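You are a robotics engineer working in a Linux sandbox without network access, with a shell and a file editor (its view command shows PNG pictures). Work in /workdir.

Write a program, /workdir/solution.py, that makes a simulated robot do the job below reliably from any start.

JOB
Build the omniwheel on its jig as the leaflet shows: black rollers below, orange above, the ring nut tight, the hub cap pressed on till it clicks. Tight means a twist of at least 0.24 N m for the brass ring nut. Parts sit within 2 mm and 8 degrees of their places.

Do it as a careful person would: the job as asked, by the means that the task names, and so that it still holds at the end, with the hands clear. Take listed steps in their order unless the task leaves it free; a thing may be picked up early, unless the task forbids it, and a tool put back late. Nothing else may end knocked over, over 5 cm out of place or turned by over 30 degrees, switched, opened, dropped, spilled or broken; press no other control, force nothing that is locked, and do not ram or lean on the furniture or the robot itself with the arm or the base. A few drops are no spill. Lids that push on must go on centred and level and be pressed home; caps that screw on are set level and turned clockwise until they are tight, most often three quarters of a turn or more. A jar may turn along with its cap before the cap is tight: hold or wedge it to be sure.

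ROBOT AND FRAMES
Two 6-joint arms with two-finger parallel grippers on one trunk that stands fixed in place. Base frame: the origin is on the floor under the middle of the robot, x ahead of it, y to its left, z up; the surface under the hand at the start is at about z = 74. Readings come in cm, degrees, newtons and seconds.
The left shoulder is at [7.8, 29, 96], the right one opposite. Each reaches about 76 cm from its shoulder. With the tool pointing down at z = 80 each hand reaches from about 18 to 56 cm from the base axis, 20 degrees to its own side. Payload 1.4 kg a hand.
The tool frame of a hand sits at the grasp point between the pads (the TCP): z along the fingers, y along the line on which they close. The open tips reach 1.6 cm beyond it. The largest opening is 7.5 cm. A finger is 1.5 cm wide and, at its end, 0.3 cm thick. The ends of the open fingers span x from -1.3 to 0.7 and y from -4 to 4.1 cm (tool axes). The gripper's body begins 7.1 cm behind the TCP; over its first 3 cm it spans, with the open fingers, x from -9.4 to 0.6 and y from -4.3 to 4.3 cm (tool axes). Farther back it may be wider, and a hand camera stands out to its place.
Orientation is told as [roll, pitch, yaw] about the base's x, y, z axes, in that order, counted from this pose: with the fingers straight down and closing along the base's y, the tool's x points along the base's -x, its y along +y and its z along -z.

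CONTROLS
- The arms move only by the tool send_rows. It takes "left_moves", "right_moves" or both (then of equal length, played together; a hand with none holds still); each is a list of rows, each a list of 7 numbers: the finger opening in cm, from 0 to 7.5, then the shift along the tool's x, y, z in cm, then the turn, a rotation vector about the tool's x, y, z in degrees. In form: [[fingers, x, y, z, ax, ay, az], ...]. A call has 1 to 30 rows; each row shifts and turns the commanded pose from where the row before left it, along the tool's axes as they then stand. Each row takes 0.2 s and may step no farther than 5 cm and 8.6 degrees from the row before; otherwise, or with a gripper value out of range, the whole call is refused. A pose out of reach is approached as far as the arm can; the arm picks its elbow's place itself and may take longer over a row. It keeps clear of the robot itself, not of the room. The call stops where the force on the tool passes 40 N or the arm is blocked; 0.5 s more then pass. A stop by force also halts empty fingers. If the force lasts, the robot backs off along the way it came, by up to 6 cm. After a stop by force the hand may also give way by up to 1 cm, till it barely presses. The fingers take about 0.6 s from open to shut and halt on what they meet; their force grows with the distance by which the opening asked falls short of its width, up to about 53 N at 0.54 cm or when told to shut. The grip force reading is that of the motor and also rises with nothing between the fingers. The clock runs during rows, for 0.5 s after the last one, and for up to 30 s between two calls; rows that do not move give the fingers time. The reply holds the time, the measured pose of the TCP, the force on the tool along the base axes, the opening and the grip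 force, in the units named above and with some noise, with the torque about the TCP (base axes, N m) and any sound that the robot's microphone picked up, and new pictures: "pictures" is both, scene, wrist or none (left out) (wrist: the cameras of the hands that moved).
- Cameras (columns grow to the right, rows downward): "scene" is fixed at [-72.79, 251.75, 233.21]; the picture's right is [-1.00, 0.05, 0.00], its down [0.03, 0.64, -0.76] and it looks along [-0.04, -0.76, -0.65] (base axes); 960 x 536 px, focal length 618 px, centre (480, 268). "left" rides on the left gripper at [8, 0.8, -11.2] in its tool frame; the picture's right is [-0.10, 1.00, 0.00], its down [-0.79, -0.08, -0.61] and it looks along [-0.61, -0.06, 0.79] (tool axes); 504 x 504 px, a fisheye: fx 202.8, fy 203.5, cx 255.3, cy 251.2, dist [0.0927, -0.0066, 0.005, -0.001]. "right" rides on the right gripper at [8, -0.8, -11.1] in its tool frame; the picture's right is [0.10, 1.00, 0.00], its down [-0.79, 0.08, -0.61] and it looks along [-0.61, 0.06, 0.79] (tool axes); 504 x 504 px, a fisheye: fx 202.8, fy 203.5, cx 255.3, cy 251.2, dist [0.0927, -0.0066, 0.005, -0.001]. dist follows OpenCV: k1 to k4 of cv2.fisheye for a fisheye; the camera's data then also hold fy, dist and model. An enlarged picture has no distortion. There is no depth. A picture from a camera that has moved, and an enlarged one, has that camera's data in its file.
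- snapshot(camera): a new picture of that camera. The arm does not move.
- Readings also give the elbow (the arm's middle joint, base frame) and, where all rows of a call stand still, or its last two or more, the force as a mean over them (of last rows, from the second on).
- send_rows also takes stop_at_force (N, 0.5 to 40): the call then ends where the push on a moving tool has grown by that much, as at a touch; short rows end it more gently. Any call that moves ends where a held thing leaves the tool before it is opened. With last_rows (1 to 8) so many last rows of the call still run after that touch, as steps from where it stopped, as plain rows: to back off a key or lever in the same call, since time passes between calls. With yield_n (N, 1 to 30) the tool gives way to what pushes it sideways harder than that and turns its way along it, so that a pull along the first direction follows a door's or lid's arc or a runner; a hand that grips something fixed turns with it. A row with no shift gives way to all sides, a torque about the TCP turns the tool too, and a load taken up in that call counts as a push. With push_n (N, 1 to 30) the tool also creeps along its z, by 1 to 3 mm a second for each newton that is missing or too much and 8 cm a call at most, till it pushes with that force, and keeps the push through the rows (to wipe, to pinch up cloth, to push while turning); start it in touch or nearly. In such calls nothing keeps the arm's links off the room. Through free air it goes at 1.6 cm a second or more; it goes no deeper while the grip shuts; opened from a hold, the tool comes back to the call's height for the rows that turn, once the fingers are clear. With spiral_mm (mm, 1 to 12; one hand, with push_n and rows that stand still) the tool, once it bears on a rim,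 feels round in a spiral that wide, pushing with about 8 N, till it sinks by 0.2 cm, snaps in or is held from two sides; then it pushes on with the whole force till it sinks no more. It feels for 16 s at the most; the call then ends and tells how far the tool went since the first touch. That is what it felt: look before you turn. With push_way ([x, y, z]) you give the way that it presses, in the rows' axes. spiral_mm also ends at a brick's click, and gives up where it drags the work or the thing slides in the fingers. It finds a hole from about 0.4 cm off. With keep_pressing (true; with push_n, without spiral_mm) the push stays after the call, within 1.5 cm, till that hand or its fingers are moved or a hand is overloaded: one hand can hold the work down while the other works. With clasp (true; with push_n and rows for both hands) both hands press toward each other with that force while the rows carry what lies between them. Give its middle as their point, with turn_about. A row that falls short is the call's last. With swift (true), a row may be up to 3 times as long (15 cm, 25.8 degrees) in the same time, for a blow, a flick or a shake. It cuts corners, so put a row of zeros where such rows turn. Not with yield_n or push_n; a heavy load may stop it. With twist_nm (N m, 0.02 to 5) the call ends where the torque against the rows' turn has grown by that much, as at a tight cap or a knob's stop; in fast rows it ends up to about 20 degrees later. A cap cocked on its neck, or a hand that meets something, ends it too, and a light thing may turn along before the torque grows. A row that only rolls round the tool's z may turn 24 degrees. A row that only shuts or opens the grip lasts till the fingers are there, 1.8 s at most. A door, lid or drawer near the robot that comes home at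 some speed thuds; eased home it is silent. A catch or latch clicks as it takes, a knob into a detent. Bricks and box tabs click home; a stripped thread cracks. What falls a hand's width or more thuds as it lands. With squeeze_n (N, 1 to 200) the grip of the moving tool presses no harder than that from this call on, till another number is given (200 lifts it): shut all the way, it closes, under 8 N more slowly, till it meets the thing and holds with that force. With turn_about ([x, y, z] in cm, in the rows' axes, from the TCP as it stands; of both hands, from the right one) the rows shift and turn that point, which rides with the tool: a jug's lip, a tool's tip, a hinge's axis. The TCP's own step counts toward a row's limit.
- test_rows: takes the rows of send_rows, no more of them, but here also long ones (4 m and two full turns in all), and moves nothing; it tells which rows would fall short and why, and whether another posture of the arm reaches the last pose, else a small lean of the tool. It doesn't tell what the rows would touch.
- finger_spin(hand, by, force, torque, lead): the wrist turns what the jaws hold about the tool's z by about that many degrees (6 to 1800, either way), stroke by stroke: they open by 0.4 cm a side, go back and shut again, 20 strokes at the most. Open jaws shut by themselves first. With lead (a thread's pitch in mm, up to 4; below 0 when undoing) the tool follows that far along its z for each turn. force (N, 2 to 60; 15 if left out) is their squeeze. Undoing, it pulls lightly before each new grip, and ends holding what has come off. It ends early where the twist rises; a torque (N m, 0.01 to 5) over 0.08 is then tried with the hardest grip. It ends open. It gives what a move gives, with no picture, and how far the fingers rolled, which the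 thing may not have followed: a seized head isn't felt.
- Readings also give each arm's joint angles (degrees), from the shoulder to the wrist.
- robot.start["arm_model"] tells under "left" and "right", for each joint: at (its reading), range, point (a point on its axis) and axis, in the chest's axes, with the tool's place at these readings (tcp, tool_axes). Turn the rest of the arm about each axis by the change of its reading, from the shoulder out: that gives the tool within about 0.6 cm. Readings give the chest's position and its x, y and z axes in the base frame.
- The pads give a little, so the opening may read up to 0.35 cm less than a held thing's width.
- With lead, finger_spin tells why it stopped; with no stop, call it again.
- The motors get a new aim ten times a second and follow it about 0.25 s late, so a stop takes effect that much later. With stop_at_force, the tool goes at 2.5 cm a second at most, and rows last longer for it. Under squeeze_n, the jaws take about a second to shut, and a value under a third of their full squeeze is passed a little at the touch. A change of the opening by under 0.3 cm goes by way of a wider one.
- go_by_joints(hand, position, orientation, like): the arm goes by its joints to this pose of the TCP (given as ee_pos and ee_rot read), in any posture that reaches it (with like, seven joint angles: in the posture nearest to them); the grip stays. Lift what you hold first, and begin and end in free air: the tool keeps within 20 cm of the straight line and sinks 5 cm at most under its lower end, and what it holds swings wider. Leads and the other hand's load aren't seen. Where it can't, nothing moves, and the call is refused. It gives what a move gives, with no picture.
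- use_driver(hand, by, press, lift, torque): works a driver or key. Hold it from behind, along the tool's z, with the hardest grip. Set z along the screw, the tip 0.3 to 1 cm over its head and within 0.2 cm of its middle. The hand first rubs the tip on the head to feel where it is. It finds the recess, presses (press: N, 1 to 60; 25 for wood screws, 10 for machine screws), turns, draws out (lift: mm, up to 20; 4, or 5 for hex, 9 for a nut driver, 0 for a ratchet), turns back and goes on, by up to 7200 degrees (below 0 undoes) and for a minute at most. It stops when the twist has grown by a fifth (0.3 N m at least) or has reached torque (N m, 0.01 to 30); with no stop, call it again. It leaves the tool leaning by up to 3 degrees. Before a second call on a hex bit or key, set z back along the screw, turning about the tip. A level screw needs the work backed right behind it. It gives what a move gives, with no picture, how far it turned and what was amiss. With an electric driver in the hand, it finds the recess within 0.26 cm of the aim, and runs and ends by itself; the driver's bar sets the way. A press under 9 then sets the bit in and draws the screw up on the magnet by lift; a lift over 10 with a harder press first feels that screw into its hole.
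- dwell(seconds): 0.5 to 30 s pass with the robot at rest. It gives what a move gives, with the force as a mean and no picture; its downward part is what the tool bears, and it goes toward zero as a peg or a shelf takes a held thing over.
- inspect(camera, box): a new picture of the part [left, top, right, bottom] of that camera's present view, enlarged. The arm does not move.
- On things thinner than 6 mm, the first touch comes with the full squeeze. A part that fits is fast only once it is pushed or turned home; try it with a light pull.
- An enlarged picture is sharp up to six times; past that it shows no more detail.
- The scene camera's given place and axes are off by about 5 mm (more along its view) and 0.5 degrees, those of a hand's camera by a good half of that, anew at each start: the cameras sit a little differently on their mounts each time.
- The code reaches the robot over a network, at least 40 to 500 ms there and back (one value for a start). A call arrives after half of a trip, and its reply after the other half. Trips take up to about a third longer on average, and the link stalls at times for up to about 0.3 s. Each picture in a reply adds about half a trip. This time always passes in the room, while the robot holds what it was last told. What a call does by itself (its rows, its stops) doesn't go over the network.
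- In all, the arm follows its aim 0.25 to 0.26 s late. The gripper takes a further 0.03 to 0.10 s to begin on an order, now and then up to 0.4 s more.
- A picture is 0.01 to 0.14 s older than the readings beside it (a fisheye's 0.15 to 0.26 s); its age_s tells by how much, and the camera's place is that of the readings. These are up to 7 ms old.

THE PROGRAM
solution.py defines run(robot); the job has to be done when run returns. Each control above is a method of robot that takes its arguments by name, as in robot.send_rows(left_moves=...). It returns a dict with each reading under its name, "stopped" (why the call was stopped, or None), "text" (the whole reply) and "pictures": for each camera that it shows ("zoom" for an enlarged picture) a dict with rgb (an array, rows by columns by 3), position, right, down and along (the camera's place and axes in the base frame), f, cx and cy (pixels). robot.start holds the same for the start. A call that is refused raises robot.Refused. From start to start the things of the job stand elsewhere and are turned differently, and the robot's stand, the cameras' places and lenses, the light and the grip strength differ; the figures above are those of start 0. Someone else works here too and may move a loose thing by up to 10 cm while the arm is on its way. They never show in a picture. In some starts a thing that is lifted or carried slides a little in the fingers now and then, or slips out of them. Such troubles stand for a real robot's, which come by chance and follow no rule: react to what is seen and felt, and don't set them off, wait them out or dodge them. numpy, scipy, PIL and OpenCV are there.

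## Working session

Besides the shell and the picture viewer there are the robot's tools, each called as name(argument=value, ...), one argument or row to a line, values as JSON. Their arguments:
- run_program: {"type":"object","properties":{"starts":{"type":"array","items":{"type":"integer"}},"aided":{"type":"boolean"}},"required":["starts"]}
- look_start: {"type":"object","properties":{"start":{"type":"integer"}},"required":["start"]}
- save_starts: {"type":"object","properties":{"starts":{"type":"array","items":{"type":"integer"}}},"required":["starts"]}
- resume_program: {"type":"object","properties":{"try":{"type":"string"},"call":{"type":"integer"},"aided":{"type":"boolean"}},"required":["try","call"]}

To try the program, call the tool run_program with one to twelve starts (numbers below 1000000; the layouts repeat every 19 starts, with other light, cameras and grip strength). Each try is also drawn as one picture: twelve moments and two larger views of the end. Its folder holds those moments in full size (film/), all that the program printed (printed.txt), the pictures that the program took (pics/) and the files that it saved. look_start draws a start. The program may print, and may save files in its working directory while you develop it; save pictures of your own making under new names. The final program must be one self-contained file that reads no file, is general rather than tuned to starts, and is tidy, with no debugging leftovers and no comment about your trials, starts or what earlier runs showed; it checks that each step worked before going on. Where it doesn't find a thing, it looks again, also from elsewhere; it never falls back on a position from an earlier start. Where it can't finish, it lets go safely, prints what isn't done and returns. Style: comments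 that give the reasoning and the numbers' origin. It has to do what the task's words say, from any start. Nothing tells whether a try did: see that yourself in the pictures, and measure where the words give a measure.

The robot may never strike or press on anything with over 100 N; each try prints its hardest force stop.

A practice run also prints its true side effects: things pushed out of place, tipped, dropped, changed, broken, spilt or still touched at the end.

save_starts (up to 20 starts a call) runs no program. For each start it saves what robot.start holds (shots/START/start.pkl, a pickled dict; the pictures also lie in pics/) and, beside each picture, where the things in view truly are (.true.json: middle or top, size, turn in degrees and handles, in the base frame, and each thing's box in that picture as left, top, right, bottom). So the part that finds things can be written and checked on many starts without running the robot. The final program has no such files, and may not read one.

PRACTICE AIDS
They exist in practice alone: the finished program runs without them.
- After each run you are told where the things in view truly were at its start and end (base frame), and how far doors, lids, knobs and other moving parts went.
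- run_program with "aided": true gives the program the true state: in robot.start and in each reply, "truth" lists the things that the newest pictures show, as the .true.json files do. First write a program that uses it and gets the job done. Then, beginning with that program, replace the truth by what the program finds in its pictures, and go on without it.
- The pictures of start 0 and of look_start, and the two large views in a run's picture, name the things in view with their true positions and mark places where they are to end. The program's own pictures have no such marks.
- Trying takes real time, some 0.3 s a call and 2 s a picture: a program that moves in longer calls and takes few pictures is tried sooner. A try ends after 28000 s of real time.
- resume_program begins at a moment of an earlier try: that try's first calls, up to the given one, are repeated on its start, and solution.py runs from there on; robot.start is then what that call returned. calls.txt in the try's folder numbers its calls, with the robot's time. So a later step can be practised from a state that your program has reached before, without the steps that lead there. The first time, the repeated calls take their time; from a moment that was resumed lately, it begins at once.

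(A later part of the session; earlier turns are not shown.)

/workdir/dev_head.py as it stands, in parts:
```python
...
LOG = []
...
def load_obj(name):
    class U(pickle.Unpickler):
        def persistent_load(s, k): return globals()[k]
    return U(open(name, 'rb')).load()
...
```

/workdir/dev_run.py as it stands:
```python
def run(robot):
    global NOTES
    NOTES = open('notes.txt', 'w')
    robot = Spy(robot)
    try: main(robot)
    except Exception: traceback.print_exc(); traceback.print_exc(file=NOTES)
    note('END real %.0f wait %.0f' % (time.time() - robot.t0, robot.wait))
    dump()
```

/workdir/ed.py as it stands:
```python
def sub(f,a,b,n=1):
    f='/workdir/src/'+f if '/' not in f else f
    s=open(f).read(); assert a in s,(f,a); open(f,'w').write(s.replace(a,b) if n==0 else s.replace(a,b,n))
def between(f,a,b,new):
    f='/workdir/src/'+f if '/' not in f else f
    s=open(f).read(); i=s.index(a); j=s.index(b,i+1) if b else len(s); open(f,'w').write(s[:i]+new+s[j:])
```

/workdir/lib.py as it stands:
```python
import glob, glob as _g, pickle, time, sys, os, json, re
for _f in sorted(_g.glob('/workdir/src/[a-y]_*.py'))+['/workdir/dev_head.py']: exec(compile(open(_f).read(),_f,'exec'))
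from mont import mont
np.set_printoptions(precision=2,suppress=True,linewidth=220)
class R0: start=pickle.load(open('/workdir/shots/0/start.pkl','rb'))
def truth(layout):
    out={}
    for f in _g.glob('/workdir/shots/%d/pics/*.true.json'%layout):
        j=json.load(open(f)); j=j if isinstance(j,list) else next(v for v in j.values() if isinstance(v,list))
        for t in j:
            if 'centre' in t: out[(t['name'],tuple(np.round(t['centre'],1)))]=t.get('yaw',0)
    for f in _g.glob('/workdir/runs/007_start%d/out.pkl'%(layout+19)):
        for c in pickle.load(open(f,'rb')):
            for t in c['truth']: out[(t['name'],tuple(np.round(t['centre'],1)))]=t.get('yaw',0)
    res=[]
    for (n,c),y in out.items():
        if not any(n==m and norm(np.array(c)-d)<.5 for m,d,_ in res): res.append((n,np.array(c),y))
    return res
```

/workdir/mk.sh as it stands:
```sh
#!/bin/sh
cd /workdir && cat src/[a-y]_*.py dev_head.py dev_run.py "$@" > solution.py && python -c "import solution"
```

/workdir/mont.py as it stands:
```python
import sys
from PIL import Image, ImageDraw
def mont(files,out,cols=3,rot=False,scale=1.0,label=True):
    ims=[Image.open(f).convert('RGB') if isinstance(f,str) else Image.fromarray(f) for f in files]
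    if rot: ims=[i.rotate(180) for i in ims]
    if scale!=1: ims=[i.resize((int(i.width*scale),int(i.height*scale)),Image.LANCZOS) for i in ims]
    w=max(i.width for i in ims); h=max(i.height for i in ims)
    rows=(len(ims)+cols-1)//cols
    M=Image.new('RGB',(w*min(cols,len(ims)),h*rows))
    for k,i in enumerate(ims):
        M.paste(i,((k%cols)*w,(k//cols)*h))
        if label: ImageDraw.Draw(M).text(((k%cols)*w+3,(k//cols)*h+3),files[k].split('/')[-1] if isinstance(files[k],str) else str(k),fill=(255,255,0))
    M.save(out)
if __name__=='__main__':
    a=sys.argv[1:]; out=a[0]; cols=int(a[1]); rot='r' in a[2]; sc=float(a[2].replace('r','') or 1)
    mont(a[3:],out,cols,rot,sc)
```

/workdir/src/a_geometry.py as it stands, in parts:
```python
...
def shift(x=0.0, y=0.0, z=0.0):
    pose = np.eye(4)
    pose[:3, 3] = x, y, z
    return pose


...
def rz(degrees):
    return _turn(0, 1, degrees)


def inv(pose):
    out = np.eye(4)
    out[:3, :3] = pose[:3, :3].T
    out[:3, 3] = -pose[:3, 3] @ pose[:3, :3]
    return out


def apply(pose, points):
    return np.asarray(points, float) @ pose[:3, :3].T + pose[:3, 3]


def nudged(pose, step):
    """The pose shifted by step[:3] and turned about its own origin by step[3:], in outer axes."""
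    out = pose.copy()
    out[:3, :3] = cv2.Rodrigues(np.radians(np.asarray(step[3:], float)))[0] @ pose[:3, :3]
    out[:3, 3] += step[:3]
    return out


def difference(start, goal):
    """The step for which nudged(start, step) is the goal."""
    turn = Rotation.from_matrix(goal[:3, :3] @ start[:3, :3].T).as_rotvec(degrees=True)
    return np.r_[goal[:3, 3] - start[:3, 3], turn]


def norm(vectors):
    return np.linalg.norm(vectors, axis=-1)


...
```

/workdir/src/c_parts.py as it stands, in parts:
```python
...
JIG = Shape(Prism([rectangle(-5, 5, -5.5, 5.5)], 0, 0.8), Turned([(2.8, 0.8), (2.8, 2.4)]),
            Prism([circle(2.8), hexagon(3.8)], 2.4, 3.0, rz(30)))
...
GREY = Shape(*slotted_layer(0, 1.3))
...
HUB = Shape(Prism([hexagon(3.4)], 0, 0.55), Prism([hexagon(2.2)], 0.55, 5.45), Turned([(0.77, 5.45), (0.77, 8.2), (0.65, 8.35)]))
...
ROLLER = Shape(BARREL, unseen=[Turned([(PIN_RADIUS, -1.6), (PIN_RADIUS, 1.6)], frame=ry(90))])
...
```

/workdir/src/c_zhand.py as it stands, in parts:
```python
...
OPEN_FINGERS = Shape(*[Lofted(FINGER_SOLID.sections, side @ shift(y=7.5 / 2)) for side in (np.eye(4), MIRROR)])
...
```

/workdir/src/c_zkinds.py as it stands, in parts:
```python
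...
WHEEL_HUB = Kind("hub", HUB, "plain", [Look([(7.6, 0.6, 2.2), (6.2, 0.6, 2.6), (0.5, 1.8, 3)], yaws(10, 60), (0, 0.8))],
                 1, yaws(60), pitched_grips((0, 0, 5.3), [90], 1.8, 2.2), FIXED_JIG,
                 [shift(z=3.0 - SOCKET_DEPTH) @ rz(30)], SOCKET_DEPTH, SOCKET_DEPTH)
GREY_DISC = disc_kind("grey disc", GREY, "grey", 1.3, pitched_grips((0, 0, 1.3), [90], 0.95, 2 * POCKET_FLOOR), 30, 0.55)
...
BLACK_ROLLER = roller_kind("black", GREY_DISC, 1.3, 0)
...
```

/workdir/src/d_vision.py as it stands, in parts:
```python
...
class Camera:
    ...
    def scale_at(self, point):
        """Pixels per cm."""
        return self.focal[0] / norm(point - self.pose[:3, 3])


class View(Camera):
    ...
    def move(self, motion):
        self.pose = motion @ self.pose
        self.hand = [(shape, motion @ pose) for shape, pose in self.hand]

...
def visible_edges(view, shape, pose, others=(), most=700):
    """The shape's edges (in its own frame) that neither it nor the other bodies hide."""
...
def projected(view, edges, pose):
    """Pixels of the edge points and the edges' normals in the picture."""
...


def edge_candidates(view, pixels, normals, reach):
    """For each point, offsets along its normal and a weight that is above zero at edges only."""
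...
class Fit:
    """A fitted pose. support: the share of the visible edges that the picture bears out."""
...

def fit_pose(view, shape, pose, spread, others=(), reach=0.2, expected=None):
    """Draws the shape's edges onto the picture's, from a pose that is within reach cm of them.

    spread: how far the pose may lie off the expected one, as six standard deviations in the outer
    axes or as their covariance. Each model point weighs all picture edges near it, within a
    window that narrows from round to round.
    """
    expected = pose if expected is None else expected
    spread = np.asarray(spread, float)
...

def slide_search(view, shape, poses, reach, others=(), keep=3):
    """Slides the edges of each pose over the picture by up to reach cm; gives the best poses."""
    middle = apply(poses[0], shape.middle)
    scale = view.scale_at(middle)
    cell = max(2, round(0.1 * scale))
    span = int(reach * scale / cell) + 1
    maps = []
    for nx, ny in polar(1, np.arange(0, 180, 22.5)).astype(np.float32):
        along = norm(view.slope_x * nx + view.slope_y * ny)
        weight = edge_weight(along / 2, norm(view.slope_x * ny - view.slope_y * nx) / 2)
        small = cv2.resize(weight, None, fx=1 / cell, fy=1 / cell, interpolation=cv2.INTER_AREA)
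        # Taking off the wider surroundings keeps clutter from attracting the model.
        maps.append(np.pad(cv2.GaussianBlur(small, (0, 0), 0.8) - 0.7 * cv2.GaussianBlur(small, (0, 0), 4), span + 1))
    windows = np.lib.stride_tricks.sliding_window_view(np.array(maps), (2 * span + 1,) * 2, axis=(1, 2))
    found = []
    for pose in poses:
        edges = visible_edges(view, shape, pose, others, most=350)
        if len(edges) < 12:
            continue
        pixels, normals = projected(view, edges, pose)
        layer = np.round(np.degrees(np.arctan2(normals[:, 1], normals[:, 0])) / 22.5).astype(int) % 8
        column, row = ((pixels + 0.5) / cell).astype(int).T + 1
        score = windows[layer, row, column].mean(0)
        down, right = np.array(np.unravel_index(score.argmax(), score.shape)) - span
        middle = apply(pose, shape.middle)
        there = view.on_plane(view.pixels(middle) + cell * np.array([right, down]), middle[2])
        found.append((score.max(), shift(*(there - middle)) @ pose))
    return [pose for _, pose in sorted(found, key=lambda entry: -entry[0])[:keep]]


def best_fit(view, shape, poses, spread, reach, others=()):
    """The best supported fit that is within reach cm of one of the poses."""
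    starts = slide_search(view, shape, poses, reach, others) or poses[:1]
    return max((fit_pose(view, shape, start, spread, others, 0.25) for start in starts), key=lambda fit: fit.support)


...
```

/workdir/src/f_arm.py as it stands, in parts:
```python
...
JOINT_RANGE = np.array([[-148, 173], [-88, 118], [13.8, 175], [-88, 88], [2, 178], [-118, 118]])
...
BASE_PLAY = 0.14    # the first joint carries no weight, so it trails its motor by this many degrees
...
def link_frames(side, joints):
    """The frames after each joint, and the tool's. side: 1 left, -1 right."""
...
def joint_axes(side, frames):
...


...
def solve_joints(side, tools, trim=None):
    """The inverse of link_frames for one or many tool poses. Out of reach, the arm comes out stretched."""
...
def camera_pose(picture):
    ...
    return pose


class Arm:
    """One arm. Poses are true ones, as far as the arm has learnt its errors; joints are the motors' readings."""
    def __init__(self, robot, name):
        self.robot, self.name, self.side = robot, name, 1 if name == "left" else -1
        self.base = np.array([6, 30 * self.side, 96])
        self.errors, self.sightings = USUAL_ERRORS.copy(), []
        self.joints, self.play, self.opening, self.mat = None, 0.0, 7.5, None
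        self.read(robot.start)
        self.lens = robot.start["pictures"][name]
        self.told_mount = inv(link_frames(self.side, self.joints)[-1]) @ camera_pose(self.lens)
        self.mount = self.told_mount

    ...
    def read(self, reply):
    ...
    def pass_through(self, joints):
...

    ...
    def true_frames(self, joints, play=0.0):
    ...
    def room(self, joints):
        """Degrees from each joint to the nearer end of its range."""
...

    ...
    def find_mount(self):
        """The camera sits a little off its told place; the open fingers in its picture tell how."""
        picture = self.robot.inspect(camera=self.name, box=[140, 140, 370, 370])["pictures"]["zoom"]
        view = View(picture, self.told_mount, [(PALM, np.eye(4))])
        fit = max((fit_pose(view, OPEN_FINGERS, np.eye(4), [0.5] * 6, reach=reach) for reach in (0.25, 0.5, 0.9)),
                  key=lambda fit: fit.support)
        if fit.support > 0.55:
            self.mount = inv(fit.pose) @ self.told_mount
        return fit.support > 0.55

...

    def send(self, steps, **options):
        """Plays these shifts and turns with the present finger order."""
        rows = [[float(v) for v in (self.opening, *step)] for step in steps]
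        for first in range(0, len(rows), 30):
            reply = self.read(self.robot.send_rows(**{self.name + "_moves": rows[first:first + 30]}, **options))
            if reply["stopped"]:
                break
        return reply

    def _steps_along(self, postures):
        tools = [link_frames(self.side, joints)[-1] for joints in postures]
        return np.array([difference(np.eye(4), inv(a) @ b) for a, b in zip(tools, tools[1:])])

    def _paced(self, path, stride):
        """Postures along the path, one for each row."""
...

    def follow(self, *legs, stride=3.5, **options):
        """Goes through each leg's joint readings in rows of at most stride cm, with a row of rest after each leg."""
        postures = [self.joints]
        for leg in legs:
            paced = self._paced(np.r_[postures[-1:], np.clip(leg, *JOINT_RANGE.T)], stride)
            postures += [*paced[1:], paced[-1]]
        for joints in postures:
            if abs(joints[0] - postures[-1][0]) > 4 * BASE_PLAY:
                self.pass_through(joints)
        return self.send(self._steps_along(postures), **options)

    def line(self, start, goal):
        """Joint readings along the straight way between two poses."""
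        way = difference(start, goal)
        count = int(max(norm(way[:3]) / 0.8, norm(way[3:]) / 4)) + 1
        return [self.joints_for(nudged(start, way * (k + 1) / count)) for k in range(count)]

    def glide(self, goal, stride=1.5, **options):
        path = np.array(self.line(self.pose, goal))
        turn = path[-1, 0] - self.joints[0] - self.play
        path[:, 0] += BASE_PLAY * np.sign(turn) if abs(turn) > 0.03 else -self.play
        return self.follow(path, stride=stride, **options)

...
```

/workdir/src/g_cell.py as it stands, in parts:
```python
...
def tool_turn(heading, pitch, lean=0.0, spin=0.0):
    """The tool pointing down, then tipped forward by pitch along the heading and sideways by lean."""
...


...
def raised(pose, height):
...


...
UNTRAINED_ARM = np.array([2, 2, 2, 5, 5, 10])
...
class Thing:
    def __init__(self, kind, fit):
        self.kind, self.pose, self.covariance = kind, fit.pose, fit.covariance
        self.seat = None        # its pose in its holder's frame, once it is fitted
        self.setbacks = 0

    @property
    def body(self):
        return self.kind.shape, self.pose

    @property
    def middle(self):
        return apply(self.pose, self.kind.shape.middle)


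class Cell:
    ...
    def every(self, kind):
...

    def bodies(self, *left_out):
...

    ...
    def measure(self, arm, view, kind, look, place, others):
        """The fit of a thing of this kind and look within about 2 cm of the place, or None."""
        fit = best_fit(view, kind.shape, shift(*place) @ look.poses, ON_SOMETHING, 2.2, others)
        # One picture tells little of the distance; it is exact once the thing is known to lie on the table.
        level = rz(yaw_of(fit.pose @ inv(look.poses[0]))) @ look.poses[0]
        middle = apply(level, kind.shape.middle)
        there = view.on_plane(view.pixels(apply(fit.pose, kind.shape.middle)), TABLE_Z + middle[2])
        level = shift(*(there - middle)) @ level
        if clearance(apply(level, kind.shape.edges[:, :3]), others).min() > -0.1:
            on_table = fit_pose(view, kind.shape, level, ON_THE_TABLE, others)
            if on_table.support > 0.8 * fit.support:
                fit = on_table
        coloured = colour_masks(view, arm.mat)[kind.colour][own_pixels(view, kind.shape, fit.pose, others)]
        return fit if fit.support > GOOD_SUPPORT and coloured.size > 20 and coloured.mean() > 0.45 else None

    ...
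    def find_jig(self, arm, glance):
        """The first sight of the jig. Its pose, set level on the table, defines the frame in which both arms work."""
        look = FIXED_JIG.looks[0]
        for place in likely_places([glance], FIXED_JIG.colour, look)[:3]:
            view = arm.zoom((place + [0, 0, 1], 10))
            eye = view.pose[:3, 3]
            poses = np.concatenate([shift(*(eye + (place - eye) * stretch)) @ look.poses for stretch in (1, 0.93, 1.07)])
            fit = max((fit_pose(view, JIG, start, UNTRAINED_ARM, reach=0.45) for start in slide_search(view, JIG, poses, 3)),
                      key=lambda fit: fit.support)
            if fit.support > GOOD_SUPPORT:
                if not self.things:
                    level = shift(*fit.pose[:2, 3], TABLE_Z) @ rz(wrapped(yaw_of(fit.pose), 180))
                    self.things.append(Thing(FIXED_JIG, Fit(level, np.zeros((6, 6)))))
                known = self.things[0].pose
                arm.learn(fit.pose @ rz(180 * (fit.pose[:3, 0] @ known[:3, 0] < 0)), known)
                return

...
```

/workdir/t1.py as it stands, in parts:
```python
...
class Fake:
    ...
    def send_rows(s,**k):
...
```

```bash
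cd /workdir && cat > t6.py <<'EOF'
from lib import *
L=pickle.load(open('runs/019_start4/log.pkl','rb')); out=L[-1][1]
v=np.stack([out['down0'],out['down1']],1).reshape(-1,12)
for k in range(3): print('xyz'[k],(v[:,k]*100).round().astype(int).tolist())
for k in (6,10,11): print('J',k-5,((v[:,k]-out['one'][0][k])*100).round().astype(int).tolist())
v=np.array(out['one'])[::3]
for k in range(3): print('xyz'[k],(v[:,k]*100).round().astype(int).tolist())
EOF
python t6.py
```

```text
x [3, 0, 2, 6, 7, 14, 7, 13, 11, 21, 15, 13, 16, 20, 11, 16, 7, 25, 22, 37, 27, 23, 38, 38, 32, 32, 23, 27, 37, 17, 28, 22, 28, 42, 54, 56, 37, 30, 44, 60, 40, 40, 30, 46, 42, 45, 50, 61, 60, 54]
y [-5, -6, -13, 15, -19, -12, -25, -16, -12, 9, 5, -8, -2, -21, -20, -20, -13, -18, -22, -8, -15, 4, -17, -8, 1, -36, -22, -28, -31, -31, -29, -6, -16, -21, -33, -30, -29, -23, -21, -15, -34, -41, -34, -21, -23, -30, -47, -10, -39, -42]
z [30, 26, 35, 22, 47, 42, 41, 45, 59, 56, 50, 41, 38, 46, 62, 52, 56, 59, 52, 59, 68, 45, 69, 72, 51, 52, 72, 68, 55, 64, 66, 13, 53, 64, 38, 66, 34, 25, 68, 67, 68, 68, 78, 78, 91, 78, 98, 79, 95, 78]
J 1 [-25, -22, -16, -51, -14, -25, -4, -16, -19, -51, -44, -30, -38, -22, -18, -22, -19, -24, -18, -49, -39, -51, -38, -51, -57, -16, -26, -19, -22, -8, -13, -33, -28, -40, -28, -30, -20, -23, -33, -56, -25, -12, -13, -35, -33, -28, -15, -55, -27, -16]
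J 5 [-2, -1, 2, -20, -2, -2, 13, 12, 11, -11, -12, -10, -9, -11, -9, -11, 1, -2, 1, -30, -34, -20, -19, -30, -33, -13, -18, -10, -11, 1, 8, -2, -4, -30, -4, 0, 0, -1, -2, -33, -22, -1, -1, -8, -11, -9, -13, -12, -8, 7]
J 6 [-24, -22, -16, -51, -14, -24, -5, -16, -19, -41, -43, -30, -28, -22, -18, -12, -19, -34, -28, -49, -38, -41, -39, -41, -46, -15, -16, -19, -31, -8, -13, -43, -37, -40, -27, -30, -30, -23, -23, -56, -24, -12, -13, -36, -32, -18, -15, -55, -27, -15]
x [-29, -28, -27, -26, -24, -23, -22, -22, -21, -20, -19, -18, -18, -17, -17, -16, -15, -15, -14, -14]
y [-12, -11, -11, -11, -11, -10, -10, -10, -10, -10, -10, -10, -10, -11, -11, -11, -11, -10, -10, -10]
z [7, 7, 8, 8, 9, 9, 9, 10, 10, 10, 10, 11, 11, 10, 10, 10, 10, 10, 10, 10]
```

```bash
cd /workdir && cat > x8.py <<'EOF'
FR = np.array([.13, .36, .2, .15, .2, .17])
def main(robot):
    arm = Arm(robot, 'left'); out = []
    Arm(robot, 'right').follow([np.array([-30, 5, 100, 70, 90, 0.])])
    rng = np.random.default_rng(int(robot.start['left_ee_pos'][0] * 100))
    FK = lambda q: link_frames(1, q)[-1]
    for k in range(32):
        while 1:
            T = shift(rng.uniform(44, 56), rng.uniform(-5, 12), 86) @ tool_turn(rng.uniform(-100, 40), rng.uniform(0, 42), rng.choice([-40, 0, 40]))
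            if arm.room(solve_joints(1, raised(T, 4.3))).min() > 8 and abs(solve_joints(1, T)[4] - 90) < 40: break
        V = k % 4
        A = shift(*rng.normal(size=2) * .2, 2.8) @ T
        qa, qb = solve_joints(1, raised(A, 1.5)), solve_joints(1, A)
        lag = np.clip(np.clip(qa - arm.joints, -FR, FR) + qb - qa, -FR, FR)
        arm.follow([qa], [qb]); last = None
        for i, h in enumerate([2.2, 1.7, 1.35, 1.35, .9, .55, .55, .2]):
            q = arm.joints; want = solve_joints(1, raised(T, h)) - q
            if V == 3 and h == last:
                F = link_frames(1, q); J = np.radians(np.cross(joint_axes(1, F), F[-1, :3, 3] - F[:6, :3, 3]))[3:5, :2]
                want = np.zeros(6); want[3:5] = np.linalg.solve(J.T, (T - F[-1])[:2, 3])
            step = want.copy()
            if V >= 2: step += np.clip(np.abs(want) / (.4 * FR), 0, 1) * (np.sign(want) * FR * .9 - lag)
            n = 1 if V == 0 else int(np.clip(np.abs(step[:3]).max() / .15, 2, 6))
            arm.send(arm._steps_along(np.linspace(q, q + step, n + 1)))
            out.append((V, i, q, want, step, lag, arm.joints, difference(raised(T, h), FK(arm.joints))))
            lag = np.clip(lag + step - (arm.joints - q), -FR, FR); last = h
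    LOG.append(('out', out))
EOF
./mk.sh x8.py
cat > t6.py <<'EOF'
from lib import *
out=sum([pickle.load(open(d+'/log.pkl','rb'))[-1][1] for d in sys.argv[1:]],[])
for V in sorted({o[0] for o in out}):
    R=[]
    for i in sorted({o[1] for o in out}):
        e=np.array([rz(o[2][0])[:3,:3]@o[-1][:3] for o in out if o[:2]==(V,i)]); R.append(np.sqrt((e**2).mean(0))*100)
    print(V,'rad',np.array(R)[:,0].round(),'tan',np.array(R)[:,1].round(),'z',np.array(R)[:,2].round())
EOF
```

```text
(no output)
```

run_program(
  starts=[4,13],
  aided=true,
)

```text
start 4: the program ran to its end; ended at 417 s after 289 calls; force stops 0; side effects: none; picture: runs/020_start4/film.png
truly, at the start (base frame, cm): wheel hub middle [63.7, -18.9, 78.2], turned -167.0 degrees; grey lower disc middle [69.9, 31.8, 74.6], turned -137.0 degrees; white middle disc middle [62.9, 14.6, 75.1], turned -83.0 degrees; blue top disc middle [64.3, -4.7, 75.3], turned -98.0 degrees; black barrel roller middle [37.0, 24.1, 75.0], turned 28.0 degrees; black barrel roller middle [56.1, 4.2, 75.0], turned -118.0 degrees; black barrel roller middle [36.8, 7.9, 75.0], turned -77.0 degrees; black barrel roller middle [45.1, 20.0, 75.4], turned -83.0 degrees; black barrel roller middle [39.1, 14.3, 75.0], turned -56.0 degrees; black barrel roller middle [39.3, -1.9, 75.0], turned 83.0 degrees; orange barrel roller middle [33.0, -4.4, 75.0], turned -1.0 degrees; orange barrel roller middle [57.6, -26.7, 75.0], turned 15.0 degrees; orange barrel roller middle [32.0, -22.8, 75.0], turned 126.0 degrees; orange barrel roller middle [44.7, -3.3, 75.8], turned 61.0 degrees; orange barrel roller middle [53.2, -32.0, 75.0], turned -17.0 degrees; orange barrel roller middle [39.9, -8.8,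 75.0], turned -31.0 degrees
truly, at the end (base frame, cm): wheel hub middle [63.7, -18.9, 78.2], turned -167.0 degrees; grey lower disc middle [69.9, 31.8, 74.6], turned -137.0 degrees; white middle disc middle [62.9, 14.6, 75.1], turned -83.0 degrees; blue top disc middle [64.3, -4.7, 75.3], turned -98.0 degrees; black barrel roller middle [37.0, 24.1, 75.0], turned 28.0 degrees; black barrel roller middle [56.1, 4.2, 75.0], turned -118.0 degrees; black barrel roller middle [36.8, 7.9, 75.0], turned -77.0 degrees; black barrel roller middle [45.1, 20.0, 75.4], turned -83.0 degrees; black barrel roller middle [39.1, 14.3, 75.0], turned -56.0 degrees; black barrel roller middle [39.3, -1.9, 75.0], turned 83.0 degrees; orange barrel roller middle [33.0, -4.4, 75.0], turned -1.0 degrees; orange barrel roller middle [57.6, -26.7, 75.0], turned 15.0 degrees; orange barrel roller middle [32.0, -22.8, 75.0], turned 126.0 degrees; orange barrel roller middle [44.7, -3.3, 75.8], turned 61.0 degrees; orange barrel roller middle [53.2, -32.0, 75.0], turned -17.0 degrees; orange barrel roller middle [39.9, -8.8, 75.0], turned -31.0 degrees

start 13: the program ran to its end; ended at 432 s after 289 calls; force stops 0; side effects: none; picture: runs/020_start13/film.png
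truly, at the start (base frame, cm): wheel hub middle [36.8, 13.4, 78.2], turned -46.0 degrees; grey lower disc middle [61.7, 38.0, 74.6], turned -160.0 degrees; white middle disc middle [59.5, 16.0, 75.1], turned 5.0 degrees; blue top disc middle [60.4, -3.3, 75.3], turned -81.0 degrees; black barrel roller middle [30.1, 15.2, 75.0], turned 131.0 degrees; black barrel roller middle [40.0, 22.3, 75.0], turned 101.0 degrees; black barrel roller middle [44.4, 19.6, 75.0], turned -86.0 degrees; black barrel roller middle [38.6, 27.7, 75.0], turned 27.0 degrees; black barrel roller middle [39.1, -2.0, 75.0], turned 83.0 degrees; black barrel roller middle [80.6, 30.2, 75.0], turned 126.0 degrees; orange barrel roller middle [69.3, 7.4, 75.0], turned -131.0 degrees; orange barrel roller middle [41.4, 5.9, 75.0], turned -80.0 degrees; orange barrel roller middle [70.7, -0.7, 75.0], turned 117.0 degrees; orange barrel roller middle [47.9, -14.1, 76.0], turned -44.0 degrees; orange barrel roller middle [39.3, -19.8, 75.0], turned -78.0 degrees; orange barrel roller middle [38.2, -7.6, 75.0], turned -67.0 degrees
truly, at the end (base frame, cm): wheel hub middle [36.8, 13.4, 78.2], turned -46.0 degrees; grey lower disc middle [61.7, 38.0, 74.6], turned -160.0 degrees; white middle disc middle [59.5, 16.0, 75.1], turned 5.0 degrees; blue top disc middle [60.4, -3.3, 75.3], turned -81.0 degrees; black barrel roller middle [30.1, 15.2, 75.0], turned 131.0 degrees; black barrel roller middle [40.0, 22.3, 75.0], turned 101.0 degrees; black barrel roller middle [44.4, 19.6, 75.0], turned -86.0 degrees; black barrel roller middle [38.6, 27.7, 75.0], turned 27.0 degrees; black barrel roller middle [39.1, -2.0, 75.0], turned 83.0 degrees; black barrel roller middle [80.6, 30.2, 75.0],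 turned 126.0 degrees; orange barrel roller middle [69.3, 7.4, 75.0], turned -131.0 degrees; orange barrel roller middle [41.4, 5.9, 75.0], turned -80.0 degrees; orange barrel roller middle [70.7, -0.7, 75.0], turned 117.0 degrees; orange barrel roller middle [47.9, -14.1, 76.0], turned -44.0 degrees; orange barrel roller middle [39.3, -19.8, 75.0], turned -78.0 degrees; orange barrel roller middle [38.2, -7.6, 75.0], turned -67.0 degrees
```

```bash
cd /workdir && python t6.py runs/020*
```

```text
0 rad [11. 12.  9. 10. 10.  8.  6.  8.] tan [ 6. 11.  6.  6.  7.  7.  6.  9.] z [30. 13. 15. 18. 18. 14. 11. 15.]
1 rad [14.  8. 10.  7.  8. 11.  7.  9.] tan [8. 5. 6. 5. 7. 5. 7. 6.] z [36. 16. 20. 16. 23. 16. 20. 14.]
2 rad [ 9. 10. 10.  8. 10. 11. 10.  9.] tan [ 9. 12.  8.  7.  8.  8.  6.  8.] z [14. 25. 19. 15. 14. 17. 14. 17.]
3 rad [10. 10. 10. 10. 11.  9. 10.  9.] tan [10.  7.  7. 10.  9.  8.  7.  8.] z [23. 16. 20. 25. 12. 16. 22. 18.]
```

```bash
cd /workdir && cat > t7.py <<'EOF'
from lib import *
out=sum([pickle.load(open(d+'/log.pkl','rb'))[-1][1] for d in glob.glob('runs/020*')],[])
FK=lambda q: link_frames(1,q)[-1]
I=lambda x:(np.array(x)*100).round().astype(int)
for o in [o for o in out if o[0]==3 and o[1] in (3,6)][:14]:
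    V,i,q,want,step,lag,q1,e=o; print('step',I(step[3:5]),'lag',I(lag),'dq',I(q1-q),'cmd',I(difference(FK(q),FK(q+step))[:3]),'got',I(difference(FK(q),FK(q1))[:3]))
for o in [o for o in out if o[0]==1][:16]:
    V,i,q,want,step,lag,q1,e=o; print(i,'step',I(step),'dq-step',I(q1-q-step),'cart',I(difference(FK(q+step),FK(q1))))
for V in range(4):
  X=np.array([difference(FK(o[2]+o[4]),FK(o[6])) for o in out if o[0]==V]).reshape(-1,8,6)[:,1:]
  print(V,X.std((0,1)),[((X[:,l:]*X[:,:-l]).mean((0,1))/X.var((0,1))).round(1) for l in (1,2)])
EOF
python t7.py
```

```text
step [-14  27] lag [-13  16  20 -15  20 -17] dq [-11   1  19 -50  40 -11] cmd [9 4 0] got [20 14 -9]
step [-14  26] lag [-13   6  20 -15   6  13] dq [ -9  -7  17 -10   0   1] cmd [9 4 0] got [ 0  8 -2]
step [-2 68] lag [-13  -1  20 -12 -16 -17] dq [  8   7   6  -3  29 -12] cmd [ 6 17  9] got [-3  3 -4]
step [-41 -34] lag [ 13  28 -11  -7  -2  17] dq [ 18  19  21 -71 -21   9] cmd [  8 -17   3] got [ -2 -26 -19]
step [10  6] lag [ 11 -30   7   9  20  -5] dq [ -3   1  31 -13   0  -3] cmd [-2  4  0] got [ -5   7 -15]
step [-35  12] lag [ 10  36 -20  15  20  17] dq [ 12  29 -34   7  30   3] cmd [13 -7  2] got [ 5 -7 -6]
step [15 53] lag [-2 23 -8 15 20 11] dq [  2  -5  48 -34  61  11] cmd [ 6 13 -9] got [  0  16 -24]
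step [-42   4] lag [ 12  25  12 -15  20  -7] dq [  5   2  20 -73  13  14] cmd [13 -6  9] got [12 -8  1]
step [-109   11] lag [ 10  27 -20  15  20  17] dq [ -9  28 -78 -20  21   1] cmd [ 36 -12  21] got [46 -5 24]
step [18 44] lag [ -5  15  12   5  13 -17] dq [-11  13   8 -11  -1 -11] cmd [ 3 11 -8] got [  3  11 -15]
step [ -4 -49] lag [  6  -1  -7 -15  -7   3] dq [ 21 -11  13 -12  -4  20] cmd [ -5 -13   1] got [ -9 -17   3]
step [-44 -51] lag [ -4  36 -13  -8  20 -17] dq [-14   8   3 -21 -52  -3] cmd [ 10 -21   7] got [ 3 -6 -4]
step [32 37] lag [ 4 29 20  1 20 17] dq [23 -3 19 13 71 43] cmd [-3 15 -8] got [-14   7 -15]
step [-38  16] lag [-13  36 -20  15 -20 -17] dq [ -4  45 -10   6  -2 -13] cmd [15 -5  5] got [ -1   5 -34]
0 step [ -14 -108  285 -214  -35  -65] dq-step [ 12  -8  79 -35  25  13] cart [-17   9 -28  42  16   4]
1 step [-12  11  28 -75 -25 -13] dq-step [  1 -29  49 -24 -15 -18] cart [ -8   0   1 -14   3 -20]
2 step [ -1  33  22 -52  15  18] dq-step [ -9 -35 -31  12 -15 -37] cart [ 15  -6  41 -44 -40 -30]
3 step [  9  35  31 -12  15  37] dq-step [  6 -12  75 -47  -4  -3] cart [-13   2 -23   6  15  -9]
4 step [ -6  20  14 -50   4   3] dq-step [ -6 -18  -9  23 -14  -5] cart [ -2   2  18 -14   5   0]
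5 step [  6  26  75 -97  14   5] dq-step [ -5 -11 -57  23 -14  -4] cart [ 14 -11  33 -38 -27   0]
6 step [  5  11  57 -23  14   4] dq-step [-5 20 -8 -7 -4 36] cart [  1   0 -13   0  13  40]
7 step [  5 -12  71 -65   4 -36] dq-step [ 8  7 23  6 16 19] cart [-14   7 -15  34  22  13]
0 step [-19  60  50 -78  40  -5] dq-step [ 11   1  19 -13  11   7] cart [ -7  -6 -11   8   8   0]
1 step [-11  34  37 -78 -11  -7] dq-step [ -4  24 -59  80  14   2] cart [ 1  7 -2 22 41 13]
2 step [   4    2   97 -143  -14   -2] dq-step [ -5   2   2 -19  13  11] cart [  9   5  -1   2 -11  20]
3 step [  5  -2  -2  19 -13 -11] dq-step [  6   0  29 -44  14  12] cart [  1  -3 -11   2 -11  10]
4 step [ -6  34  17 -36 -14 -12] dq-step [ -9  -7   3  41 -19 -33] cart [-13  10  -1   8  21 -26]
5 step [   9   35   32 -103   19   33] dq-step [ 15  10 -31  -3  13   1] cart [ 10 -14   8   3 -27  -7]
6 step [-15 -10  31   3 -13  -1] dq-step [ -1  21 -40  26   0 -15] cart [  7   0  -1   7  -1 -10]
7 step [  1   7  73 -88   0  15] dq-step [ 7 -5 14  9 -2 -7] cart [-12  -3  -5   6  14 -13]
0 [0.09 0.08 0.15 0.17 0.24 0.16] [array([-0.2, -0.1, -0.1,  0.1,  0. ,  0.2]), array([-0.3, -0.1, -0.2, -0.2, -0.4, -0.4])]
1 [0.08 0.07 0.18 0.17 0.21 0.15] [array([-0.2, -0. , -0.1,  0.3,  0. ,  0.2]), array([-0.3, -0.2, -0.3, -0.3, -0.2, -0.3])]
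2 [0.09 0.09 0.27 0.26 0.33 0.17] [array([-0.4, -0.2, -0.3, -0.1, -0.2, -0. ]), array([-0.1, -0.1, -0.3, -0.3, -0.2, -0.4])]
3 [0.1  0.1  0.22 0.24 0.31 0.17] [array([-0.2, -0.1, -0.2, -0.2, -0.3, -0.1]), array([-0.4, -0.4, -0.3, -0.1, -0.3, -0.2])]
```

```bash
cd /workdir && cat > x8.py <<'EOF'
def main(robot):
    arm = Arm(robot, 'left'); out = {}
    T = shift(48, 5, 90) @ tool_turn(-30, 28)
    Arm(robot, 'right').follow([np.array([-30, 5, 100, 70, 90, 0.])])
    arm.follow([solve_joints(1, T)])
    def rec(k): out.setdefault(k, []).append(difference(T, link_frames(1, arm.joints)[-1]))
    z = np.eye(6)[2]
    for size in (.001, .01, .03, .1):
        for k in range(24): arm.send([z * size * (-1) ** k]); rec('z%g' % size)
    for k in range(24): arm.send([z * .01, -z * .01] * 4); rec('8x.01')
    for k in range(24): arm.send([z * .04, -z * .04] * 4); rec('8x.04')
    for k in range(24): arm.send([z * .1, -z * .1] + [z * 0] * 6); rec('.1+rest')
    for k in range(24): arm.send([z * .1, -z * .1], stop_at_force=30); rec('force')
    for k in range(24): arm.send([np.eye(6)[5] * .3 * (-1) ** k]); rec('roll')
    for k, v in out.items():
        v = np.array(v); e = v - v.mean(0)
        print(k, 'mean', v.mean(0)[:3], 'sd', v.std(0), 'dsd', np.diff(v, axis=0).std(0), 'ac', [round(float((e[l:, :2] * e[:-l, :2]).mean() / (e[:, :2] ** 2).mean()), 2) for l in (1, 2, 3, 5)])
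    LOG.append(('out', out))
EOF
./mk.sh x8.py
```

```text
(no output)
```

run_program(
  starts=[4],
  aided=true,
)

```text
start 4: the program ran to its end; ended at 295 s after 218 calls; force stops 0; side effects: none; picture: runs/021_start4/film.png
truly, at the start (base frame, cm): wheel hub middle [63.7, -18.9, 78.2], turned -167.0 degrees; grey lower disc middle [69.9, 31.8, 74.6], turned -137.0 degrees; white middle disc middle [62.9, 14.6, 75.1], turned -83.0 degrees; blue top disc middle [64.3, -4.7, 75.3], turned -98.0 degrees; black barrel roller middle [37.0, 24.1, 75.0], turned 28.0 degrees; black barrel roller middle [56.1, 4.2, 75.0], turned -118.0 degrees; black barrel roller middle [36.8, 7.9, 75.0], turned -77.0 degrees; black barrel roller middle [45.1, 20.0, 75.4], turned -83.0 degrees; black barrel roller middle [39.1, 14.3, 75.0], turned -56.0 degrees; black barrel roller middle [39.3, -1.9, 75.0], turned 83.0 degrees; orange barrel roller middle [33.0, -4.4, 75.0], turned -1.0 degrees; orange barrel roller middle [57.6, -26.7, 75.0], turned 15.0 degrees; orange barrel roller middle [32.0, -22.8, 75.0], turned 126.0 degrees; orange barrel roller middle [44.7, -3.3, 75.8], turned 61.0 degrees; orange barrel roller middle [53.2, -32.0, 75.0], turned -17.0 degrees; orange barrel roller middle [39.9, -8.8, 75.0], turned -31.0 degrees
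truly, at the end (base frame, cm): wheel hub middle [63.7, -18.9, 78.2], turned -167.0 degrees; grey lower disc middle [69.9, 31.8, 74.6], turned -137.0 degrees; white middle disc middle [62.9, 14.6, 75.1], turned -83.0 degrees; blue top disc middle [64.3, -4.7, 75.3], turned -98.0 degrees; black barrel roller middle [37.0, 24.1, 75.0], turned 28.0 degrees; black barrel roller middle [56.1, 4.2, 75.0], turned -118.0 degrees; black barrel roller middle [36.8, 7.9, 75.0], turned -77.0 degrees; black barrel roller middle [45.1, 20.0, 75.4], turned -83.0 degrees; black barrel roller middle [39.1, 14.3, 75.0], turned -56.0 degrees; black barrel roller middle [39.3, -1.9, 75.0], turned 83.0 degrees; orange barrel roller middle [33.0, -4.4, 75.0], turned -1.0 degrees; orange barrel roller middle [57.6, -26.7, 75.0], turned 15.0 degrees; orange barrel roller middle [32.0, -22.8, 75.0], turned 126.0 degrees; orange barrel roller middle [44.7, -3.3, 75.8], turned 61.0 degrees; orange barrel roller middle [53.2, -32.0, 75.0], turned -17.0 degrees; orange barrel roller middle [39.9, -8.8, 75.0], turned -31.0 degrees
z0.001 mean [-0.27 -0.07  0.05] sd [0.02 0.01 0.01 0.04 0.08 0.04] dsd [0.   0.   0.   0.02 0.02 0.02] ac [0.88, 0.74, 0.67, 0.39]
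z0.01 mean [-0.04 -0.08  0.12] sd [0.08 0.03 0.02 0.03 0.08 0.05] dsd [0.03 0.03 0.01 0.02 0.04 0.05] ac [0.79, 0.57, 0.35, 0.12]
z0.03 mean [-0.08 -0.03 -0.04] sd [0.03 0.05 0.05 0.05 0.08 0.06] dsd [0.03 0.03 0.04 0.04 0.06 0.04] ac [0.68, 0.63, 0.54, 0.18]
z0.1 mean [ 0.   -0.05  0.01] sd [0.04 0.04 0.06 0.06 0.09 0.04] dsd [0.03 0.03 0.04 0.05 0.07 0.06] ac [0.73, 0.58, 0.42, 0.21]
8x.01 mean [-0.   -0.01 -0.04] sd [0.03 0.05 0.06 0.05 0.07 0.03] dsd [0.03 0.05 0.07 0.06 0.08 0.04] ac [0.45, 0.16, -0.07, -0.11]
8x.04 mean [-0.02 -0.01 -0.05] sd [0.04 0.03 0.07 0.06 0.07 0.04] dsd [0.04 0.04 0.07 0.09 0.09 0.06] ac [0.31, 0.23, 0.13, -0.08]
.1+rest mean [-0.03 -0.01 -0.07] sd [0.02 0.02 0.03 0.03 0.04 0.03] dsd [0.02 0.03 0.02 0.03 0.05 0.04] ac [0.39, 0.23, 0.08, 0.03]
force mean [ 0.01 -0.03  0.01] sd [0.04 0.04 0.05 0.03 0.04 0.04] dsd [0.03 0.06 0.03 0.04 0.05 0.05] ac [0.37, 0.12, 0.14, -0.18]
roll mean [-0.03  0.01 -0.04] sd [0.04 0.03 0.06 0.05 0.06 0.03] dsd [0.02 0.03 0.02 0.03 0.04 0.05] ac [0.69, 0.5, 0.24, -0.18]
```

```bash
cd /workdir && grep "fingers 0" runs/018_start4/notes.txt | tail -1 && python - <<'EOF'
from ed import *
between('f_arm.py','    def send(self','    def _steps_along','''    def send(self, aims, **options):
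        """Plays a row for each of these aims. Rows count to two decimals, so the aim is kept track of in the same way."""
        rows = []
        for aim in aims:
            step = np.round(difference(np.eye(4), inv(self.aim) @ aim), 2)
            self.aim = self.aim @ nudged(np.eye(4), step)
            rows.append([round(float(self.opening), 2), *step.tolist()])
        for first in range(0, len(rows), 30):
            reply = self.read(self.robot.send_rows(**{self.name + "_moves": rows[first:first + 30]}, **options))
            if reply["stopped"]:
                self.aim = self.told_pose
                break
        return reply

''')
between('f_arm.py','    def follow(self','    def line(self','''    def follow(self, *legs, stride=3.5, stir=0, **options):
        """Goes through each leg's joint readings in rows of at most stride cm, with a row of rest between the legs.
        stir: pairs of rows at the end that barely move; they let the joints work loose from their friction."""
        postures = [solve_joints(self.side, self.aim)]
        for leg in legs:
            postures += list(self._paced(np.r_[postures[-1:], np.clip(leg, *JOINT_RANGE.T)], stride))
        for joints in postures:
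            if abs(joints[0] - postures[-1][0]) > 4 * BASE_PLAY:
                self.pass_through(joints)
        aims = [link_frames(self.side, joints)[-1] for joints in postures[2:]]
        return self.send(aims + [aims[-1] @ shift(z=-0.03), aims[-1]] * stir, **options)

''')
between('f_arm.py','    def glide(self',None,'''    def glide(self, *goals, stride=0.5, stir=2, **options):
        corners = [self.true_frames(solve_joints(self.side, self.aim))[-1], *goals]
        path = np.vstack([self.line(a, b) for a, b in zip(corners, corners[1:])])
        # The first motor has to cross its play to move the arm; once the arm is there, it rests in the middle of it.
        path[:, 0] += 0.8 * np.clip(3 * (path[-1, 0] - self.joints[0] - self.play), -BASE_PLAY, BASE_PLAY)
        return self.follow(path, stride=stride, stir=stir, **options)

    def settle(self, goal, tolerance=0.06):
        """Brings the tool to a pose in free air. A miss that lasts means that the aim isn't where it is thought to be."""
        for attempt in range(5):
            self.glide(goal)
            miss = difference(goal, self.pose)
            if norm(miss[:2]) < tolerance and abs(miss[2]) < 3 * tolerance and norm(miss[3:]) < 0.8:
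                return
            if attempt:
                self.aim = nudged(self.aim, 0.5 * difference(self.aim, self.told_pose))

    def set_fingers(self, opening, **options):
        self.opening = opening
        return self.send([self.aim] * 2, **options)
''')
sub('f_arm.py','''        self.told_mount = inv(link_frames(self.side, self.joints)[-1]) @ camera_pose(self.lens)
''','''        self.aim = self.told_pose       # the commanded pose, from which the next row counts
        self.told_mount = inv(self.told_pose) @ camera_pose(self.lens)
''')
sub('f_arm.py','''    @property
    def pose(self):''','''    @property
    def told_pose(self):
        return link_frames(self.side, self.joints)[-1]

    @property
    def pose(self):''')
between('d_vision.py','def fit_pose','def slide_search','''def edge_evidence(view, edges, pose, window):
    """The picture's edges near each model point, and how that point moves across them with the pose."""
    pixels, normals = projected(view, edges, pose)
    slopes = np.stack([((view.pixels(apply(nudged(pose, step), edges[:, :3])) - pixels) * normals).sum(1)
                       for step in 0.01 * np.eye(6)], 1) / 0.01
    return (*edge_candidates(view, pixels, normals, 3 * window), slopes)


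def fit_pose(views, shape, pose, spread, others=(), reach=0.2):
    """Draws the shape's edges onto those of one or more pictures, from a pose that is within reach cm of them.

    spread: how far off that pose may be, as six standard deviations in the outer axes or as their
    covariance. Each model point weighs all picture edges near it, in a window that narrows from round to round.
    """
    views = views if isinstance(views, list) else [views]
    expected, spread = pose, np.asarray(spread, float)
    covariance = spread if spread.ndim == 2 else np.diag(spread ** 2)
    prior = np.linalg.inv(covariance)
    widest = max(2.0, reach * views[0].scale_at(apply(pose, shape.middle)))
    for round_, window in enumerate(np.r_[np.geomspace(widest, 1.0, 7), 1.0]):
        if round_ % 3 == 0:
            in_sight = [(view, visible_edges(view, shape, pose, others)) for view in views]
            in_sight = [(view, edges) for view, edges in in_sight if len(edges) >= 12]
            if not in_sight:
                return Fit(pose, covariance)
        offsets, strengths, slopes = map(np.vstack, zip(*[edge_evidence(view, edges, pose, window) for view, edges in in_sight]))
        step, so_far = np.zeros(6), difference(expected, pose)
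        for _ in range(5):
            nearness = strengths * np.exp(-0.5 * ((offsets - (slopes @ step)[:, None]) / window) ** 2)
            # Neighbouring points err alike, so all of them together count as some thirty measurements.
            weights = nearness / (nearness.sum(1, keepdims=True) + 0.2) / window ** 2 * 30 / max(len(slopes), 100)
            information = slopes.T @ (slopes * weights.sum(1, keepdims=True))
            step = np.linalg.solve(information + prior, slopes.T @ (weights * offsets).sum(1) - prior @ so_far)
        pose = nudged(pose, step)
    return Fit(pose, np.linalg.inv(information + prior), nearness.max(1).mean())


def best_of(fits):
    return max(fits, key=lambda fit: fit.support)


''')
sub('d_vision.py','max((fit_pose(view, shape, start, spread, others, 0.25) for start in starts), key=lambda fit: fit.support)','best_of(fit_pose(view, shape, start, spread, others, 0.25) for start in starts)')
between('f_arm.py','        fit = max((fit_pose(view, OPEN','        if fit.support > 0.55','''        fit = best_of(fit_pose(view, OPEN_FINGERS, np.eye(4), [0.5] * 6, reach=reach) for reach in (0.25, 0.5, 0.9))
''')
between('g_cell.py','            fit = max((fit_pose(view, JIG','            if fit.support > GOOD','''            fit = best_of(fit_pose(view, JIG, start, UNTRAINED_ARM, reach=0.45) for start in slide_search(view, JIG, poses, 3))
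''')
sub('d_vision.py','slide_search(view, shape, poses, reach, others) or poses[:1]','slide_search(view, shape, poses, reach, others)')
sub('d_vision.py','key=lambda entry: -entry[0])[:keep]]','key=lambda entry: -entry[0])[:keep]] or poses[:1]')
EOF
cat > t8.py <<'EOF'
from lib import *
# geometry of the seated stack from the saved line-up / inspection views
for f in sorted(glob.glob('runs/018_start4/h*.pkl'))[1:-1]:
    c,v,h=load_obj(f); jig=c.things[0]; hub=c.every(WHEEL_HUB)[0]; g=c.every(GREY_DISC)[0]; n=int(f[-7:-4])
    if n in (114,140): continue
    J=fit_pose(v,JIG,jig.pose,[.3,.3,.3,1,1,1],c.bodies(jig),.3); v.move(jig.pose@inv(J.pose))
    H=fit_pose(v,HUB,hub.pose,[.1,.1,.3,.3,.3,3],c.bodies(hub),.2); o='%d jig %.2f hub %.2f %s'%(n,J.support,H.support,(inv(jig.pose)@H.pose)[:3,3])
    if n>170:
        G=fit_pose(v,GREY,g.pose,[.1,.1,.3,.5,.5,3],c.bodies(g),.2); o+=' grey %.2f %s'%(G.support,(inv(jig.pose)@G.pose)[:3,3]); g.pose=G.pose
        for s in BLACK_ROLLER.seats:
            R=fit_pose(v,ROLLER,G.pose@s,[.3,.3,.3,5,5,5],[jig.body,hub.body,g.body]+([c.held.body] if c.held else []),.3)
            if R.support>.4: o+=' | %.2f %s'%(R.support,(inv(G.pose@s)@R.pose)[:3,3])
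    print(o)
EOF
python t8.py
```

```text
[327 454]    fingers 0 -> 3.01 24.5
102 jig 0.73 hub 0.61 [-0.   -0.06  2.59]
127 jig 0.73 hub 0.59 [ 0.   -0.05  2.61]
151 jig 0.72 hub 0.60 [-0.01 -0.03  2.61]
165 jig 0.72 hub 0.45 [ 0.05 -0.04  2.7 ]
177 jig 0.76 hub 0.44 [-0.05 -0.09  2.6 ] grey 0.61 [-0.08 -0.06  3.21] | 0.48 [-0.11  0.14  0.2 ]
187 jig 0.49 hub 0.54 [0.07 0.03 2.58] grey 0.51 [0.01 0.07 3.2 ] | 0.56 [-0.39 -0.24  0.2 ]
199 jig 0.81 hub 0.50 [-0.04 -0.06  2.52] grey 0.62 [-0.04 -0.02  3.22] | 0.51 [-0.1  -0.08  0.16] | 0.42 [-0.32 -0.23  0.03]
212 jig 0.51 hub 0.48 [ 0.01 -0.03  2.45] grey 0.59 [ 0.04 -0.02  3.13] | 0.52 [-0.04 -0.08  0.07]
223 jig 0.79 hub 0.50 [-0.05 -0.09  2.56] grey 0.61 [-0.06 -0.07  3.23] | 0.59 [-0.04 -0.01 -0.12]
237 jig 0.55 hub 0.51 [-0.09  0.02  2.54] grey 0.52 [-0.04 -0.    3.21] | 0.71 [-0.03 -0.02  0.  ] | 0.50 [ 0.05  0.06 -0.02]
248 jig 0.80 hub 0.54 [-0.03 -0.05  2.55] grey 0.56 [-0.02  0.01  3.23] | 0.60 [-0.    0.02 -0.13] | 0.44 [-0.11 -0.01  0.12] | 0.64 [0.29 0.29 0.3 ]
273 jig 0.58 hub 0.47 [-0.15  0.03  2.63] grey 0.53 [-0.19  0.    3.29] | 0.71 [ 0.   -0.05 -0.01] | 0.66 [-0.02  0.02  0.03]
284 jig 0.75 hub 0.61 [-0.05 -0.09  2.6 ] grey 0.61 [-0.07 -0.04  3.32] | 0.59 [ 0.33 -0.21 -0.03] | 0.59 [-0.01 -0.07 -0.15] | 0.60 [0.03 0.04 0.04] | 0.44 [ 0.04 -0.13  0.68] | 0.59 [ 0.06 -0.02 -0.11]
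297 jig 0.54 hub 0.54 [ 0.   -0.11  2.79] grey 0.52 [-0.01 -0.12  3.21] | 0.69 [-0.06  0.01  0.02] | 0.73 [-0.04 -0.    0.04] | 0.58 [-0.02 -0.01  0.03]
309 jig 0.73 hub 0.61 [-0.08 -0.09  2.58] grey 0.60 [-0.15 -0.06  3.32] | 0.56 [ 0.3   0.07 -0.28] | 0.59 [-0.   -0.06 -0.12] | 0.59 [0.05 0.01 0.08] | 0.44 [ 0.09  0.04 -0.11] | 0.59 [ 0.06  0.03 -0.12] | 0.62 [ 0.02 -0.04  0.01]
329 jig 0.70 hub 0.15 [-0.07 -0.13  2.74] grey 0.37 [0.02 0.18 2.98] | 0.60 [ 0.03  0.01 -0.03] | 0.52 [-0.01  0.05  0.05] | 0.58 [-0.04 -0.03  0.3 ]
```

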